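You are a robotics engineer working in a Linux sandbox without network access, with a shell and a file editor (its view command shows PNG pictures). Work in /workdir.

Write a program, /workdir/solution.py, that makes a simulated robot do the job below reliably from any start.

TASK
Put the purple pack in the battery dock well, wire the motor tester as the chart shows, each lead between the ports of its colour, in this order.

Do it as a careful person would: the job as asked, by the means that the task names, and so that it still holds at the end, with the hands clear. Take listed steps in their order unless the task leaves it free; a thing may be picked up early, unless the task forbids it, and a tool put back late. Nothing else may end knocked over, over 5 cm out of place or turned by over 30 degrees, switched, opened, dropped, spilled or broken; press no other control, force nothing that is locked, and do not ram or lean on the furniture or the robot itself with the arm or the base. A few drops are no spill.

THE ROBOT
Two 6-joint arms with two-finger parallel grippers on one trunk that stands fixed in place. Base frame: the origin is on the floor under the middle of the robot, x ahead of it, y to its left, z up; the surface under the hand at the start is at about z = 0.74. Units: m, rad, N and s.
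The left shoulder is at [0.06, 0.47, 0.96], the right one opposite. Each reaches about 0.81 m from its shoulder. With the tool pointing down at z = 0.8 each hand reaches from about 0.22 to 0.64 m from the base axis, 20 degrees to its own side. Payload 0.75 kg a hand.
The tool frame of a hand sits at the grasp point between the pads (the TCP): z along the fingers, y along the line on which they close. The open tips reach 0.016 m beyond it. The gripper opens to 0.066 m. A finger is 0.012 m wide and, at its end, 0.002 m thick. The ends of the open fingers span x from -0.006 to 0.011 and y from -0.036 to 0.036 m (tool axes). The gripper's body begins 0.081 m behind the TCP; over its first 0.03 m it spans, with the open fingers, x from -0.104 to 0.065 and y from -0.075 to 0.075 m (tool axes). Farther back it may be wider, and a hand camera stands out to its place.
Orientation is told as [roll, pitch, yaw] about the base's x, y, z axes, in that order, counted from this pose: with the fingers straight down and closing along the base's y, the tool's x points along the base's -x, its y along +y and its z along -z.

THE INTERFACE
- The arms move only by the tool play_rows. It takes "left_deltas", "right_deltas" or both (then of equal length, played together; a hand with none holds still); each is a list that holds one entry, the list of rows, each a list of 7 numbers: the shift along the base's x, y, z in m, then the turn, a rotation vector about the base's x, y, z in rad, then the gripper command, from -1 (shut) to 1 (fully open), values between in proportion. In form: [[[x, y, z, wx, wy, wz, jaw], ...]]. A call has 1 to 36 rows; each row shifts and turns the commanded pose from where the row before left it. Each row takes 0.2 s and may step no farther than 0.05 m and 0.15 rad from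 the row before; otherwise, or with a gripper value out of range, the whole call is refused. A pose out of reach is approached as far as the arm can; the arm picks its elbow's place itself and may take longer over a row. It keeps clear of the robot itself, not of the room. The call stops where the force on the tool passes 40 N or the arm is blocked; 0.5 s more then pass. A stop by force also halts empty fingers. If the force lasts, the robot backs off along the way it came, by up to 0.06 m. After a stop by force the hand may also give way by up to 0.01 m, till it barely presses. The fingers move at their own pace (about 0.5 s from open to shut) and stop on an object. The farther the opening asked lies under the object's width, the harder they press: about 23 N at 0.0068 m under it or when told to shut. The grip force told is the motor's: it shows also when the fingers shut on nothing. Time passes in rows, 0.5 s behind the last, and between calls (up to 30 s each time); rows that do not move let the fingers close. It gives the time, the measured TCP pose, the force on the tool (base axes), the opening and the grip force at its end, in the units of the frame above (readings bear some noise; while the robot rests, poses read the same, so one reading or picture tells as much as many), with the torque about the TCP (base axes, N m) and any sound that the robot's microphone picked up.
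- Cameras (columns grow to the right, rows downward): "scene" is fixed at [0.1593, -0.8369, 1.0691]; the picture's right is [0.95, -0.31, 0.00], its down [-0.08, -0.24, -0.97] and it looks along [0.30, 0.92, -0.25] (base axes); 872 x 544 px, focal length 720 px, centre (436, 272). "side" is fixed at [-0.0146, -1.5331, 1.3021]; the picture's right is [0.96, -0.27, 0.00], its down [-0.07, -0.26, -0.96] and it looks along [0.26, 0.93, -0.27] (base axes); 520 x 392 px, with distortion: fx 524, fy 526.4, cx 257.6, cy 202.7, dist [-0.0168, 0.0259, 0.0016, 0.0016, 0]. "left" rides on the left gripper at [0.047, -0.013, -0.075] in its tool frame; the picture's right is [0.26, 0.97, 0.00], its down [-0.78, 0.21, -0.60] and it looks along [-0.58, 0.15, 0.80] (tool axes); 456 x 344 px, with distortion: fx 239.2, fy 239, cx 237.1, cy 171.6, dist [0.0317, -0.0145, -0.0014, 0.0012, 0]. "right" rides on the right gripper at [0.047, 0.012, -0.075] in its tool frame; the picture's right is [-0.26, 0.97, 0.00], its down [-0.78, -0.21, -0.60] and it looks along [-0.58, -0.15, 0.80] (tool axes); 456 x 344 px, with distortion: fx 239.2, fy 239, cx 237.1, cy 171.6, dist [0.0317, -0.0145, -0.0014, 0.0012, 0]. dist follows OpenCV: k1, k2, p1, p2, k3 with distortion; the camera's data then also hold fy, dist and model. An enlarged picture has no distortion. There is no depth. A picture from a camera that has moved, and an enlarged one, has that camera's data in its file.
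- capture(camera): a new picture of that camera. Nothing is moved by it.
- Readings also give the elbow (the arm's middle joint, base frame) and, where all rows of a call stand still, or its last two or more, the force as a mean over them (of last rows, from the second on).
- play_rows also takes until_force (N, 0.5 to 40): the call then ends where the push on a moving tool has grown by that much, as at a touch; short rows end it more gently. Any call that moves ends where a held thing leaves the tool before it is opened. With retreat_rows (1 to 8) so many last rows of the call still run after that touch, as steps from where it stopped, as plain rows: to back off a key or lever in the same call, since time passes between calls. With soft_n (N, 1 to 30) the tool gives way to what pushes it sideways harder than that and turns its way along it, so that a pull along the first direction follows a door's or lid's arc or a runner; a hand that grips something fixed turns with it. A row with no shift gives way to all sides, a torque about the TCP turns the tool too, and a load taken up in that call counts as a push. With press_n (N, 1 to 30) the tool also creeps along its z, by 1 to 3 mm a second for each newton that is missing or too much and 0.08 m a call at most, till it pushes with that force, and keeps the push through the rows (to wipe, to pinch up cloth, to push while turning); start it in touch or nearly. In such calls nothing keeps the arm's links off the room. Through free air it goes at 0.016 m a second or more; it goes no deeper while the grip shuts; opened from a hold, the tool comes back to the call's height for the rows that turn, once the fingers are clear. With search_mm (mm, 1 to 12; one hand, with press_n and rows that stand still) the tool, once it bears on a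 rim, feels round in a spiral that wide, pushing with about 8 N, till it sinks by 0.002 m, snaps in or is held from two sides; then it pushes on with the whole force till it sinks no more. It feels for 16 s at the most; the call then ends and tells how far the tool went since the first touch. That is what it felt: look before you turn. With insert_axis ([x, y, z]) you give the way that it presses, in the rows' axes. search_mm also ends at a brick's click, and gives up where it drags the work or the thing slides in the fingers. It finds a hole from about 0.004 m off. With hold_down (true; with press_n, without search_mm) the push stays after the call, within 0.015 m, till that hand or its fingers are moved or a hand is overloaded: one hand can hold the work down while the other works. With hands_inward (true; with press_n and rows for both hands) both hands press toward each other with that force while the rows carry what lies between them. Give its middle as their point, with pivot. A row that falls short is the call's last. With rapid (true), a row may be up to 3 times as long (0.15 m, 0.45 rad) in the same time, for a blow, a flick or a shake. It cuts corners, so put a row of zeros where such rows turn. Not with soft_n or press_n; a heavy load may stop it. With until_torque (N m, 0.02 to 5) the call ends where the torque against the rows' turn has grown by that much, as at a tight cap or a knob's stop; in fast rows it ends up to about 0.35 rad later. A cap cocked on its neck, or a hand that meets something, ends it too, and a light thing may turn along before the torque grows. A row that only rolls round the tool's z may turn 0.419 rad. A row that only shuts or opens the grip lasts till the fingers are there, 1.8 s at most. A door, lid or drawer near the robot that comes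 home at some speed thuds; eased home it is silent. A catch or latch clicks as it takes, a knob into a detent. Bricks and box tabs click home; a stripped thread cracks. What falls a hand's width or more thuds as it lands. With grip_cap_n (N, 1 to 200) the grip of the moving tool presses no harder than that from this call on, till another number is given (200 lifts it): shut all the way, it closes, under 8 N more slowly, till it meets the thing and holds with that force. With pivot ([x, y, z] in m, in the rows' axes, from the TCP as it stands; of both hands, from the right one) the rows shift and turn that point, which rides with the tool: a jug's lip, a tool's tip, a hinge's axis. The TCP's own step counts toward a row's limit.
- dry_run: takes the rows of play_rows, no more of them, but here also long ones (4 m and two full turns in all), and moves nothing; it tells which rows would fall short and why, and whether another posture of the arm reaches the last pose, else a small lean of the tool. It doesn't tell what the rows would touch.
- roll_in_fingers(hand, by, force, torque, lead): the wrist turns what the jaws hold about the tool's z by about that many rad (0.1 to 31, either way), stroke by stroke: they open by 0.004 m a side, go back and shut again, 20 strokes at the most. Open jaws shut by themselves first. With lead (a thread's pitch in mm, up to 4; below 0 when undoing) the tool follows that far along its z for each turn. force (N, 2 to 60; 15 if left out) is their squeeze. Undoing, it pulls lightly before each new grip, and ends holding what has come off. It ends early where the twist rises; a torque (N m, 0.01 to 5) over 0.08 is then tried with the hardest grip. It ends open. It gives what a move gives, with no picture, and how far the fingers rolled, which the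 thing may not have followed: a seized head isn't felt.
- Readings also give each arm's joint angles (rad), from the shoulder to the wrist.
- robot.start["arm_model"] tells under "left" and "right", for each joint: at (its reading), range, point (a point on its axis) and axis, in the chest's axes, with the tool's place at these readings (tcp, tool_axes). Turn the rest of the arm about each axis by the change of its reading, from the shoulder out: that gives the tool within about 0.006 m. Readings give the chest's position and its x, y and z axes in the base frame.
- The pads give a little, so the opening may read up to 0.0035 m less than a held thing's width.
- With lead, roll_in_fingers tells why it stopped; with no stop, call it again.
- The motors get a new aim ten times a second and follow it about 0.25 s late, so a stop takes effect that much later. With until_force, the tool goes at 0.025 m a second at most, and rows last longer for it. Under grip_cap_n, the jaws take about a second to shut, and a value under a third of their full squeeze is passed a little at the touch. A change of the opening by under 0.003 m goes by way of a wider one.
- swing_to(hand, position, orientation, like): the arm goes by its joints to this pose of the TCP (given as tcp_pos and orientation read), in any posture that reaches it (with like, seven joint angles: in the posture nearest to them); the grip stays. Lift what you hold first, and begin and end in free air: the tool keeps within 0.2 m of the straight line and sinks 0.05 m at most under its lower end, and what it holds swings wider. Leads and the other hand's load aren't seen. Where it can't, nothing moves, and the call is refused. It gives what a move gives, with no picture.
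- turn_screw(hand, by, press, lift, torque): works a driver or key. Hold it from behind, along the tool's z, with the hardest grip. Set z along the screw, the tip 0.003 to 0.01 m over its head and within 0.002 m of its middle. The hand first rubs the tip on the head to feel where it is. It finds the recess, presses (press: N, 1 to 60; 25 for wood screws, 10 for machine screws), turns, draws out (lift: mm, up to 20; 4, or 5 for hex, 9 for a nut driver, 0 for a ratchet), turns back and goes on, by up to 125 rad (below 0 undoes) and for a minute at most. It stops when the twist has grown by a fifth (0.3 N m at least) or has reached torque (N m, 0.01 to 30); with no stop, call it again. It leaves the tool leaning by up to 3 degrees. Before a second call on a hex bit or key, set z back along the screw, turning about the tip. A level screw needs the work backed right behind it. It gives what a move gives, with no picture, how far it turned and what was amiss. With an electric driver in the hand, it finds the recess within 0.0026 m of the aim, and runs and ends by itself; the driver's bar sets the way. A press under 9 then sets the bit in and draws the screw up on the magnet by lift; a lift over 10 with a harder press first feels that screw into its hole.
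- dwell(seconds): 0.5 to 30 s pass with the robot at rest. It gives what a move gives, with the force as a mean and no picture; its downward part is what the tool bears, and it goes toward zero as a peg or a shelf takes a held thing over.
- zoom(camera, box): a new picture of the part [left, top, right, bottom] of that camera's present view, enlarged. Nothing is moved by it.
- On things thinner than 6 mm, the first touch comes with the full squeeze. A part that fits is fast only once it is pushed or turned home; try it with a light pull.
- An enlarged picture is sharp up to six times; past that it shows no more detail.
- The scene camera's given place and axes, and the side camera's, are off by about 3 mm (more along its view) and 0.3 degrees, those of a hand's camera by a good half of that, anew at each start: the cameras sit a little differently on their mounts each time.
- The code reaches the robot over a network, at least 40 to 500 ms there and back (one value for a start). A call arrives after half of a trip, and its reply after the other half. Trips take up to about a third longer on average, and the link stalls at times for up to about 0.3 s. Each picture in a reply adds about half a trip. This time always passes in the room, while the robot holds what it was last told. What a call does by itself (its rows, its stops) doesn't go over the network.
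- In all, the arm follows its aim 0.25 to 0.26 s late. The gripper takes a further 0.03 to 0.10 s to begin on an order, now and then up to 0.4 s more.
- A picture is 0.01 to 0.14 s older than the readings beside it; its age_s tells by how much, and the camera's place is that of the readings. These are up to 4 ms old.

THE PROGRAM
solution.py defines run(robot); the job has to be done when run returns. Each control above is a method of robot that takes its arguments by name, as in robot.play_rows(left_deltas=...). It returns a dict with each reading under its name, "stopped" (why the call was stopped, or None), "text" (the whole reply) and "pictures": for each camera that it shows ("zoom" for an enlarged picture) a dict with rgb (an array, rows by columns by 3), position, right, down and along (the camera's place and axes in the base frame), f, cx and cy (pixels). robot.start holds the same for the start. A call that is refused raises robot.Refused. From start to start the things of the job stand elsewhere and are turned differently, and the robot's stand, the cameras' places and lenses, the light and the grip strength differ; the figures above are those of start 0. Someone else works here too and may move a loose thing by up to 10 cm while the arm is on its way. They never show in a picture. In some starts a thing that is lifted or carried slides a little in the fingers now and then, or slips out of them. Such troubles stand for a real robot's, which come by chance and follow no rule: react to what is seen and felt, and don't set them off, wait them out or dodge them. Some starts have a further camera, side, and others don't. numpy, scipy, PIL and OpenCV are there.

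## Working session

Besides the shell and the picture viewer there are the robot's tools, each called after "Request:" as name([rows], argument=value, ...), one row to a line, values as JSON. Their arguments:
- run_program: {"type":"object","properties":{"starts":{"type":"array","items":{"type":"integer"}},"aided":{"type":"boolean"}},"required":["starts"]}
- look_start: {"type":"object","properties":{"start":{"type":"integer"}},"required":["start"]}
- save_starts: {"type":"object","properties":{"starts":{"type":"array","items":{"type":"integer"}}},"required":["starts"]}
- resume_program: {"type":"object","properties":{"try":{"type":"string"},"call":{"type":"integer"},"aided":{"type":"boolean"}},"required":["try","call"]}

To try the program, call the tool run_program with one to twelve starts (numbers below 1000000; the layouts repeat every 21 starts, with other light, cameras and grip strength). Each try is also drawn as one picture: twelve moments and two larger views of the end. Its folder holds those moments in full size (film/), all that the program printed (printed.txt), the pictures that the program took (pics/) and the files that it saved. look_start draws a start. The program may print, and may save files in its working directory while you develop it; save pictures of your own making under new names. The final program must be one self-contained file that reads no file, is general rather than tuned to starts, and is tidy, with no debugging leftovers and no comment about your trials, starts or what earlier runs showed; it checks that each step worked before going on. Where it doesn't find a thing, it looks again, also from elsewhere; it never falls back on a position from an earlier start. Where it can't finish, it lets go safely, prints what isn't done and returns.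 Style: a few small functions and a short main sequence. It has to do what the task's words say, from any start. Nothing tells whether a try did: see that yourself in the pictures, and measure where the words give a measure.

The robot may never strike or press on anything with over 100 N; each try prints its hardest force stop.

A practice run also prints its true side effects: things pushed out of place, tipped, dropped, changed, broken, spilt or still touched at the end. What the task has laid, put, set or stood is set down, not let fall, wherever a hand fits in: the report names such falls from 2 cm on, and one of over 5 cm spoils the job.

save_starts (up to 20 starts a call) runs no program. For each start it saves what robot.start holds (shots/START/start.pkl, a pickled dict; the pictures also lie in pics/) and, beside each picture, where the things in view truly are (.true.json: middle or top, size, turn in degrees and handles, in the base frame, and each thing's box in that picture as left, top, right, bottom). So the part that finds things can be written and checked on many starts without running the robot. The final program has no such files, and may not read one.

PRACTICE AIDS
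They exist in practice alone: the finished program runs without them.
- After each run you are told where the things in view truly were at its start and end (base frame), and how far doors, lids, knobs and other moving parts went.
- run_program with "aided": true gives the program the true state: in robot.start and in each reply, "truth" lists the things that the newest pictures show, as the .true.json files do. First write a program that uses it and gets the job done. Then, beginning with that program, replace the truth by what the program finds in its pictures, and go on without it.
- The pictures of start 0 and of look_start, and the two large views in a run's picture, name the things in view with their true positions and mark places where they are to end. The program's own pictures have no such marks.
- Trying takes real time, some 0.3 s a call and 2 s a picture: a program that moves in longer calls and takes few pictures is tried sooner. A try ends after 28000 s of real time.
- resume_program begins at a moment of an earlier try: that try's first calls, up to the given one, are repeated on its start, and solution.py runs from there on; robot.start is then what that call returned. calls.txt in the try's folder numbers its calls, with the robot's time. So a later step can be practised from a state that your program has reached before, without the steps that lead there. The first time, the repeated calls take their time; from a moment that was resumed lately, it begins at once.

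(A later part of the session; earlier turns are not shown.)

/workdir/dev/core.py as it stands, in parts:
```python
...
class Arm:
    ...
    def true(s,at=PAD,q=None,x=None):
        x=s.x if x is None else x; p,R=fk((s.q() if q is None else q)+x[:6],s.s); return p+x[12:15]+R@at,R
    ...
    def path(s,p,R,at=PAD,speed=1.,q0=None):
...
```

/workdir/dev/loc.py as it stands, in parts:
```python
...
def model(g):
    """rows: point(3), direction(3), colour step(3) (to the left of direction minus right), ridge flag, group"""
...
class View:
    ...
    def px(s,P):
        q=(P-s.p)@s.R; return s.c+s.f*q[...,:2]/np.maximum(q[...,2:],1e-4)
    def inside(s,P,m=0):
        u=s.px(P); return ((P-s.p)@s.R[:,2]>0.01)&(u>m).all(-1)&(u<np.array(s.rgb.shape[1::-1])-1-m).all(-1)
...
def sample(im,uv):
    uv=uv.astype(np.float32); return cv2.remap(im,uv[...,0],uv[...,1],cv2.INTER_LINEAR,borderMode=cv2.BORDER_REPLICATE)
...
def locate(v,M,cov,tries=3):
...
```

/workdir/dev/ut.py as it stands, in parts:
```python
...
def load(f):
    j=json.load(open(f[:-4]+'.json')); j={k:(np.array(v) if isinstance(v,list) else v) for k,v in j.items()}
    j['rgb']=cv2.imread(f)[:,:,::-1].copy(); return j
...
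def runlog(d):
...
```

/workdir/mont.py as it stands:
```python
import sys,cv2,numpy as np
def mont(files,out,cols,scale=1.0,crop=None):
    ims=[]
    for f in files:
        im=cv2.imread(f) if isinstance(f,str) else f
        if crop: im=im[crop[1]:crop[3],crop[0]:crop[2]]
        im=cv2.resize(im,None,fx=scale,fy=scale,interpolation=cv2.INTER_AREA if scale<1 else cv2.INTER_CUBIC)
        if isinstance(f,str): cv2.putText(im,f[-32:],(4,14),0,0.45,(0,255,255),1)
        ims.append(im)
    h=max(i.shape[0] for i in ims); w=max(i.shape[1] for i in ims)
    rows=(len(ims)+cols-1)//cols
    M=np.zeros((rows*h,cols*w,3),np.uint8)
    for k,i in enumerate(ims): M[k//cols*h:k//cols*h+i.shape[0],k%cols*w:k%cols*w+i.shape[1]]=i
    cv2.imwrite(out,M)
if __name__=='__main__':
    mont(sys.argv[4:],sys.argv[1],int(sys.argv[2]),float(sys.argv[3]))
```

Request:
resume_program(try="008_start0", call=52, aided=true)

```text
start 0: the program ran to its end; ended at 171 s after 42 calls; force stops 0; side effects: rig blue lead a is still touched; picture: runs/011_start0/film.png
truly, at the start (base frame, m): purple pack middle [0.51, -0.28, 0.752], turned 152.0 degrees; battery dock well top [0.542, -0.152, 0.744], turned -90.0 degrees; blue lead middle [0.432, 0.115, 0.743]; blue plug middle [0.402, 0.228, 0.746], turned 13.0 degrees; blue plug middle [0.456, 0.001, 0.746], turned -166.0 degrees; yellow lead middle [0.445, -0.235, 0.743]; yellow plug middle [0.468, -0.121, 0.746], turned -13.0 degrees; yellow plug middle [0.415, -0.348, 0.746], turned 167.0 degrees; orange lead middle [0.442, 0.239, 0.743]; orange plug middle [0.436, 0.355, 0.746], turned 1.0 degrees; orange plug middle [0.446, 0.122, 0.746], turned -175.0 degrees; white lead middle [0.388, -0.059,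 0.743]; white plug middle [0.381, 0.055, 0.744], turned 2.0 degrees; white plug middle [0.389, -0.173, 0.744], turned -178.0 degrees; red lead middle [0.298, 0.144, 0.743]; red plug middle [0.288, 0.258, 0.746], turned 3.0 degrees
truly, at the end (base frame, m): purple pack middle [0.51, -0.28, 0.752], turned 152.0 degrees; battery dock well top [0.542, -0.152, 0.744], turned -90.0 degrees; blue lead middle [0.524, 0.078, 0.801]; blue plug middle [0.499, 0.133, 0.808], turned 86.0 degrees; blue plug middle [0.452, 0.015, 0.754], turned 147.0 degrees; yellow lead middle [0.445, -0.235, 0.743]; yellow plug middle [0.468, -0.121, 0.746], turned -13.0 degrees; yellow plug middle [0.415, -0.348, 0.746], turned 167.0 degrees; orange lead middle [0.438, 0.238, 0.743]; orange plug middle [0.436, 0.354, 0.746], turned 1.0 degrees; orange plug middle [0.431, 0.122, 0.746], turned 179.0 degrees; white lead middle [0.388, -0.059, 0.743]; white plug middle [0.381, 0.055, 0.744], turned 2.0 degrees; white plug middle [0.389, -0.173, 0.744], turned -178.0 degrees; red lead middle [0.298, 0.144, 0.743]; red plug middle [0.288, 0.258, 0.746], turned 3.0 degrees
i 52 F [-2.3, 0.7, 1.2] stopped in row 3 (left hand): it sank and bears again, or is held from two sides; the commanded pose is now the measured one
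14 {'heard': 'pop'}
19 (0, 3) pad [-44.  284.9  68.3] tip [-47.6 284.2  39.6] yaw 84.0 tilt 4 phi 54 F [0.6, 0.2, 1.5] 
12.7 s {'stopped': 'stopped in row 3 (left hand): it sank and bears again, or is held from two sides; the commanded pose is now the measured one', 'the left tool went since the first touch': [-0.0006, -0.0029, -0.0089], 'stopped in row 3 (left hand)': 'it sank and bears again, or is held from two sides; the commanded pose is now the measured one'}
20 after pad [-44.3 282.3  54. ] tip [-47.8 282.1  25.5] yaw 85.0 tilt 2 phi 53 F [-1.8, 0.2, 0.6] stopped in row 3 (left hand): it sank and bears again, or is held from two sides; the commanded pose is now the measured one
26 (0, -3) pad [-44.4 278.1  68.1] tip [-47.4 278.   39.5] yaw 84.0 tilt 1 phi 51 F [0.9, -0.8, 0.6] 
17.9 s {'stopped': None, 'the left tool went since the first touch': [-0.006, 0.0014, -0.0012]}
27 after pad [-49.6 279.1  61.3] tip [-56.3 279.3  33.7] yaw 84.0 tilt 8 phi 59 F [-5.0, 4.5, 13.5] 
33 (-2.5, 2.5) pad [-48.1 283.5  63.5] tip [-55.1 283.4  35.9] yaw 85.0 tilt 10 phi 59 F [3.7, -2.9, -3.5] 
17.5 s {'stopped': 'stopped in row 3 (left hand): it sank and bears again, or is held from two sides; the commanded pose is now the measured one', 'the left tool went since the first touch': [0.0063, -0.001, -0.0062], 'stopped in row 3 (left hand)': 'it sank and bears again, or is held from two sides; the commanded pose is now the measured one'}
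34 after pad [-39.6 279.9  55.5] tip [-60.1 281.5  35.2] yaw 84.0 tilt 37 phi 88 F [0.6, -1.7, 0.3] stopped in row 3 (left hand): it sank and bears again, or is held from two sides; the commanded pose is now the measured one
40 (4.5, 0) pad [-39.5 281.9  69.2] tip [-60.4 283.3  49.5] yaw 85.0 tilt 38 phi 88 F [1.4, -1.8, 1.4] 
16.9 s {'stopped': 'stopped in row 3 (left hand): it sank and bears again, or is held from two sides; the commanded pose is now the measured one', 'the left tool went since the first touch': [0.0015, 0.0032, -0.0111], 'stopped in row 3 (left hand)': 'it sank and bears again, or is held from two sides; the commanded pose is now the measured one'}
41 after pad [-37.4 286.9  43.1] tip [-65.9 288.5  34.3] yaw 86.0 tilt 63 phi 115 F [0.6, 0.0, 0.4] stopped in row 3 (left hand): it sank and bears again, or is held from two sides; the commanded pose is now the measured one
```

```bash
cd /workdir; python3 - <<'E'
import sys; sys.path.insert(0,'dev')
from ut import *
ims=[]
for r,ns in (('008_start0',None),('010_start0',(22,41,97))):
    log,pics=runlog('runs/'+r)
    for p in pics:
        if p['cam']=='left' and p['e']['kw']['box'][0]==150 and (ns is None or p['n'] in ns):
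            im=cv2.imread(p['file']); print(r,p['n'],im.shape); im=cv2.resize(im,(480,510)); im=(255*(im/255.)**.7).astype(np.uint8); cv2.putText(im,str(p['n']),(3,15),0,.5,(0,255,255),1); ims.append(im)
mont(ims,'v/a.png',4)
E
```

```text
008_start0 23 (347, 456, 3)
008_start0 41 (347, 456, 3)
008_start0 51 (347, 456, 3)
008_start0 76 (347, 456, 3)
010_start0 22 (347, 456, 3)
010_start0 41 (347, 456, 3)
010_start0 97 (347, 456, 3)
```

View /workdir/v/a.png

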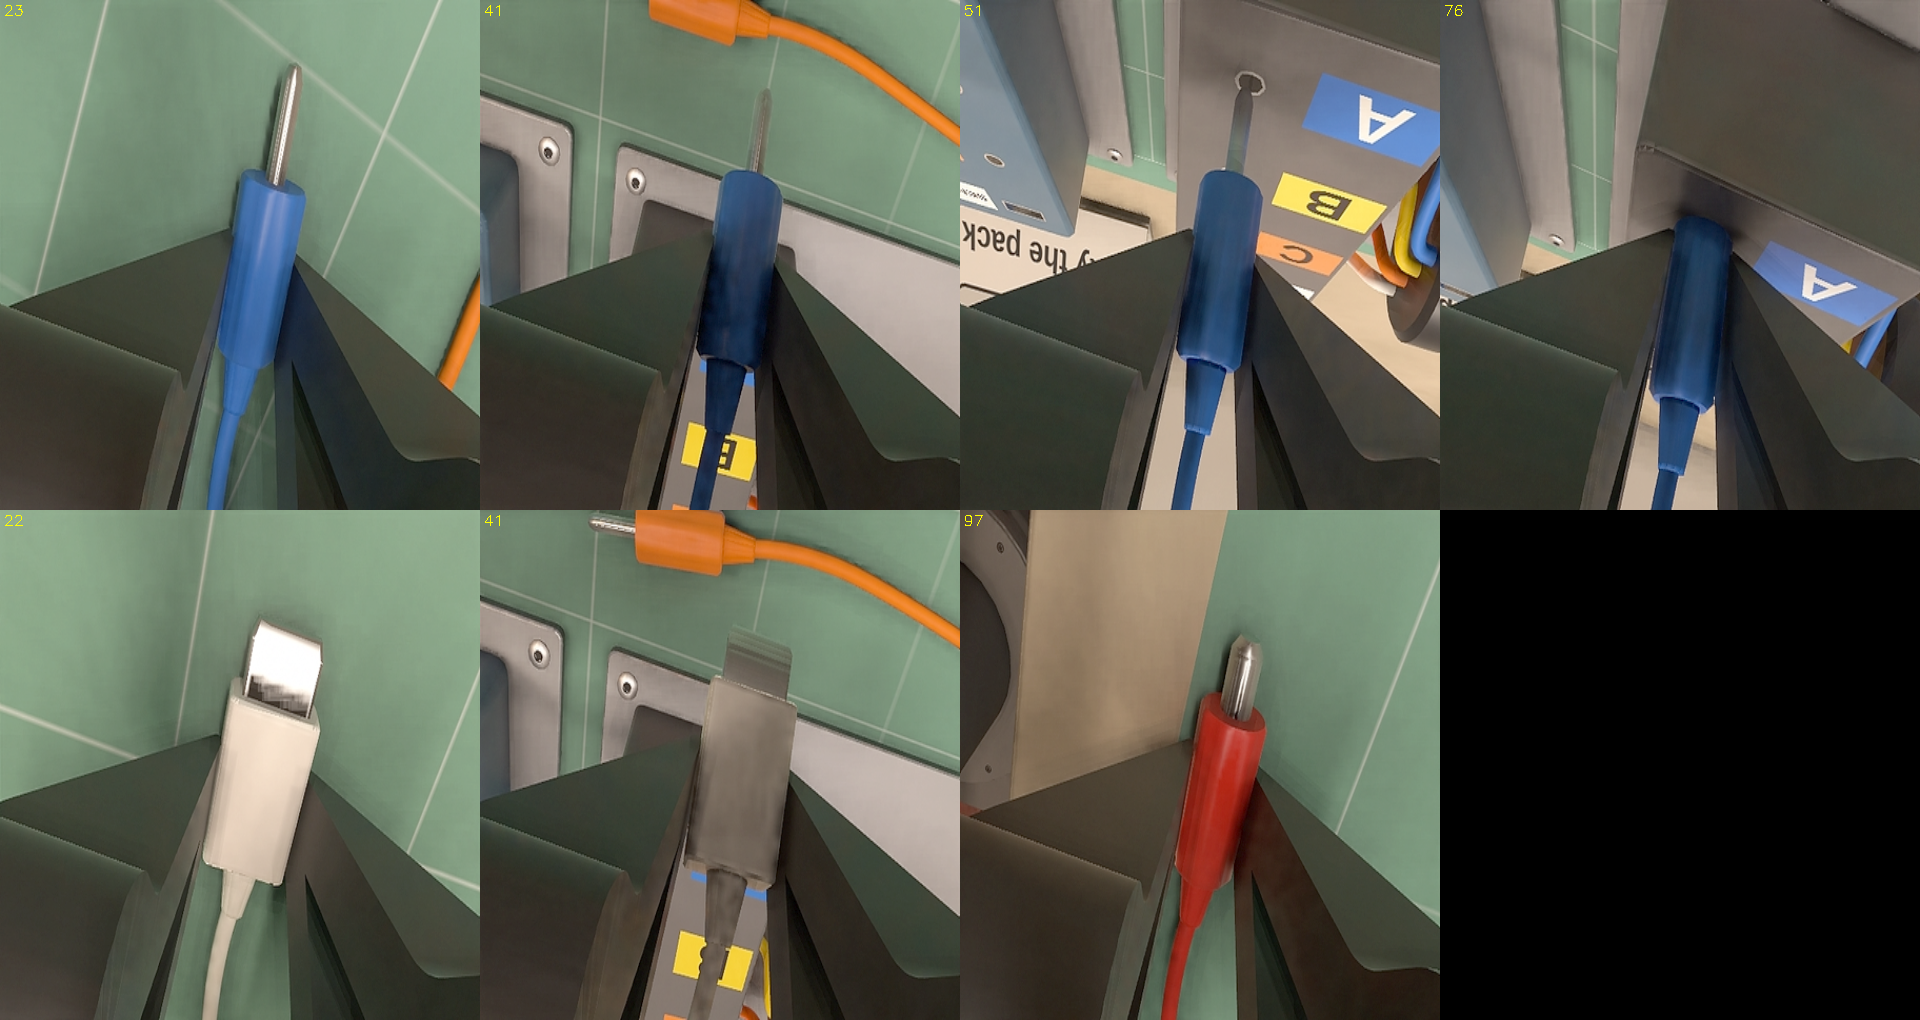

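```bash
cd /workdir; cat > dev/t_bench.py <<'E'
import sys,time; sys.path.insert(0,'/workdir/dev')
from ut import *
from loc import *
M=model(G)
def green(rgb):
    c=np.log(rgb.astype(np.float32)+10); g=c[...,1]-np.maximum(c[...,0],c[...,2]-.05)
    return np.clip((g-.02)/.08,0,1)
for s in range(20):
    st=pickle.load(open(f'shots/{s}/start.pkl','rb')); tr=[t for c in('scene','left','right') for t in json.load(open(f'shots/{s}/pics/000_{c}.true.json'))]
    d=np.array([t for t in tr if 'dock' in t['name']][0]['top']); d[2]=.74
    t0=time.time(); v=View(st['pictures']['scene'])
    xs,ys=np.arange(0,.9,.004),np.arange(-.7,.9,.004); P=np.stack(np.broadcast_arrays(xs[:,None],ys,.74),-1)
    top=(sample(green(v.rgb),v.px(P))-.15)*v.inside(P)
    S=cv2.boxFilter(top.astype(np.float32),-1,(175,89),normalize=False,borderType=cv2.BORDER_CONSTANT)
    i,j=np.unravel_index(S.argmax(),S.shape); o=np.array([xs[i]+.0845,ys[j]-.172,.74])
    v=View(st['pictures']['scene'],o); p0=v.p
    sc=locate(v,M,np.diag([.015,.02,.004,.006,.006,.006])**2,6)
    o2=o+p0-v.p
    print(s,d[:2],((o-d)*1e3).round(),((o2-d)*1e3).round(),np.round(sc),'%.1fs'%(time.time()-t0),v.p.round(2))
E
python3 dev/t_bench.py
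```

```text
Traceback (most recent call last):
  File "/workdir/dev/t_bench.py", line 10, in <module>
    d=np.array([t for t in tr if 'dock' in t['name']][0]['top']); d[2]=.74
                                           ~^^^^^^^^
TypeError: string indices must be integers, not 'str'
```

```bash
cd /workdir; sed -i "s/true.json'))\]/true.json'))['things']]/" dev/t_bench.py; python3 dev/t_bench.py
```

```text
0 [ 0.542 -0.152] [ -6. -36.   0.] [ 2.  1. -0.] [ 429. 1199.] 0.4s [-0.38 -0.69  0.33]
1 [ 0.542 -0.102] [6. 6. 0.] [-0.  5.  2.] [ 449. 1219.] 0.2s [-0.66  0.75  0.62]
2 [ 0.542 -0.102] [-6.  2.  0.] [-3. -5. -1.] [ 455. 1202.] 0.2s [-0.45 -0.63  0.4 ]
3 [ 0.492 -0.102] [5. 2. 0.] [ 2. -4.  0.] [ 520. 1227.] 0.2s [-0.3  -0.66  0.43]
4 [ 0.492 -0.152] [ 5. -4.  0.] [ 1. -0.  1.] [ 498. 1216.] 0.2s [-0.24  0.99  0.49]
5 [ 0.492 -0.102] [1. 2. 0.] [-1.  5. -1.] [ 481. 1179.] 0.2s [-0.41  1.    0.41]
6 [ 0.492 -0.102] [1. 2. 0.] [3. 1. 1.] [ 506. 1224.] 0.2s [-0.36  0.96  0.53]
7 [ 0.542 -0.052] [2. 8. 0.] [-1.  1. -1.] [ 517. 1191.] 0.2s [0.26 0.76 0.66]
8 [ 0.542 -0.002] [-2. -2.  0.] [ 0. -3. -1.] [ 685. 1254.] 0.3s [-0.42  0.81  0.73]
9 [ 0.492 -0.152] [-3.  0.  0.] [-2. -1.  2.] [ 531. 1242.] 0.2s [-0.19 -0.73  0.39]
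10 [ 0.492 -0.152] [ 1. -4.  0.] [-2. -6. -2.] [ 569. 1205.] 0.2s [-0.39  0.95  0.48]
11 [ 0.492 -0.152] [1. 0. 0.] [ 1. -5.  1.] [ 548. 1280.] 0.3s [-0.32 -0.54  0.75]
12 [ 0.542 -0.102] [-2.  2.  0.] [ 1. -1. -0.] [ 509. 1231.] 0.2s [0.28 0.68 0.79]
13 [ 0.492 -0.152] [1. 0. 0.] [-1.  0.  3.] [ 539. 1236.] 0.2s [-0.34  0.91  0.67]
14 [ 0.492 -0.002] [ 9. -6.  0.] [ 4. -3. -0.] [ 459. 1174.] 0.2s [-0.38  1.03  0.38]
15 [ 0.492 -0.152] [ 5. -4.  0.] [ 3. -5.  2.] [ 468. 1196.] 0.2s [-0.44  1.01  0.47]
16 [ 0.542 -0.152] [ 2. -8.  0.] [ 2. -4. -0.] [ 500. 1199.] 0.2s [-0.36  0.99  0.43]
17 [ 0.492 -0.202] [1. 6. 0.] [-2. -4.  0.] [ 476. 1234.] 0.2s [-0.15 -0.7   0.31]
18 [ 0.492 -0.052] [1. 0. 0.] [-2.  3.  0.] [ 466. 1167.] 0.2s [-0.39  1.04  0.35]
19 [ 0.542 -0.102] [6. 6. 0.] [ 1.  0. -0.] [ 569. 1213.] 0.2s [0.28 0.66 0.68]
```

```bash
cd /workdir; python3 - <<'E'
import sys; sys.path.insert(0,'dev')
from ut import *
from loc import *
M=model(G)
log,pics=runlog('runs/010_start0'); o=np.array([.542,-.152,.74])
P={p['n']:p for p in pics}
v=View(load(P[85]['file']),o); p0,Ra=v.p,v.R; print(locate(v,M,np.diag([.005]*3+[.006]*3)**2)); dp,dR=v.p-p0,v.R@Ra.T
ims=[]
for n,m,y,ext in ((52,51,-.0075,(-45,35,-35,45)),(83,82,-.009,(-130,100,-150,40)),(85,82,0,(-150,120,-260,40))):
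    w=View(load(P[n]['file']),o); w.p=w.p+dp; w.R=dR@w.R
    p,R=P[m]['e']['note']['tool']; res=(ext[3]-ext[2])/640
    xs=np.arange(ext[0],ext[1],res); zs=np.arange(ext[2],ext[3],res)
    Q=np.stack(np.broadcast_arrays(xs[None]/1e3,y,zs[:,None]/1e3),-1)@R.T+p
    im=sample(w.rgb,w.px(Q))[:,:,::-1]; im=(255*(im/255.)**.5).astype(np.uint8).copy(); st=10 if res<.2 else 20
    for x in range(ext[0]//st*st,ext[1],st):
        cv2.putText(im,str(x),(int((x-ext[0])/res)-10,10),0,.35,(0,255,255),1)
        for z in range(ext[2]//st*st,ext[3],st): cv2.circle(im,(int((x-ext[0])/res),int((z-ext[2])/res)),1,(255,255,0),-1); cv2.putText(im,str(z),(0,int((z-ext[2])/res)+4),0,.35,(0,255,255),1)
    ims.append(im)
cv2.imwrite('v/a.png',np.hstack(ims))
E
```

```text
(np.float64(436.7498328123826), 1199)
```

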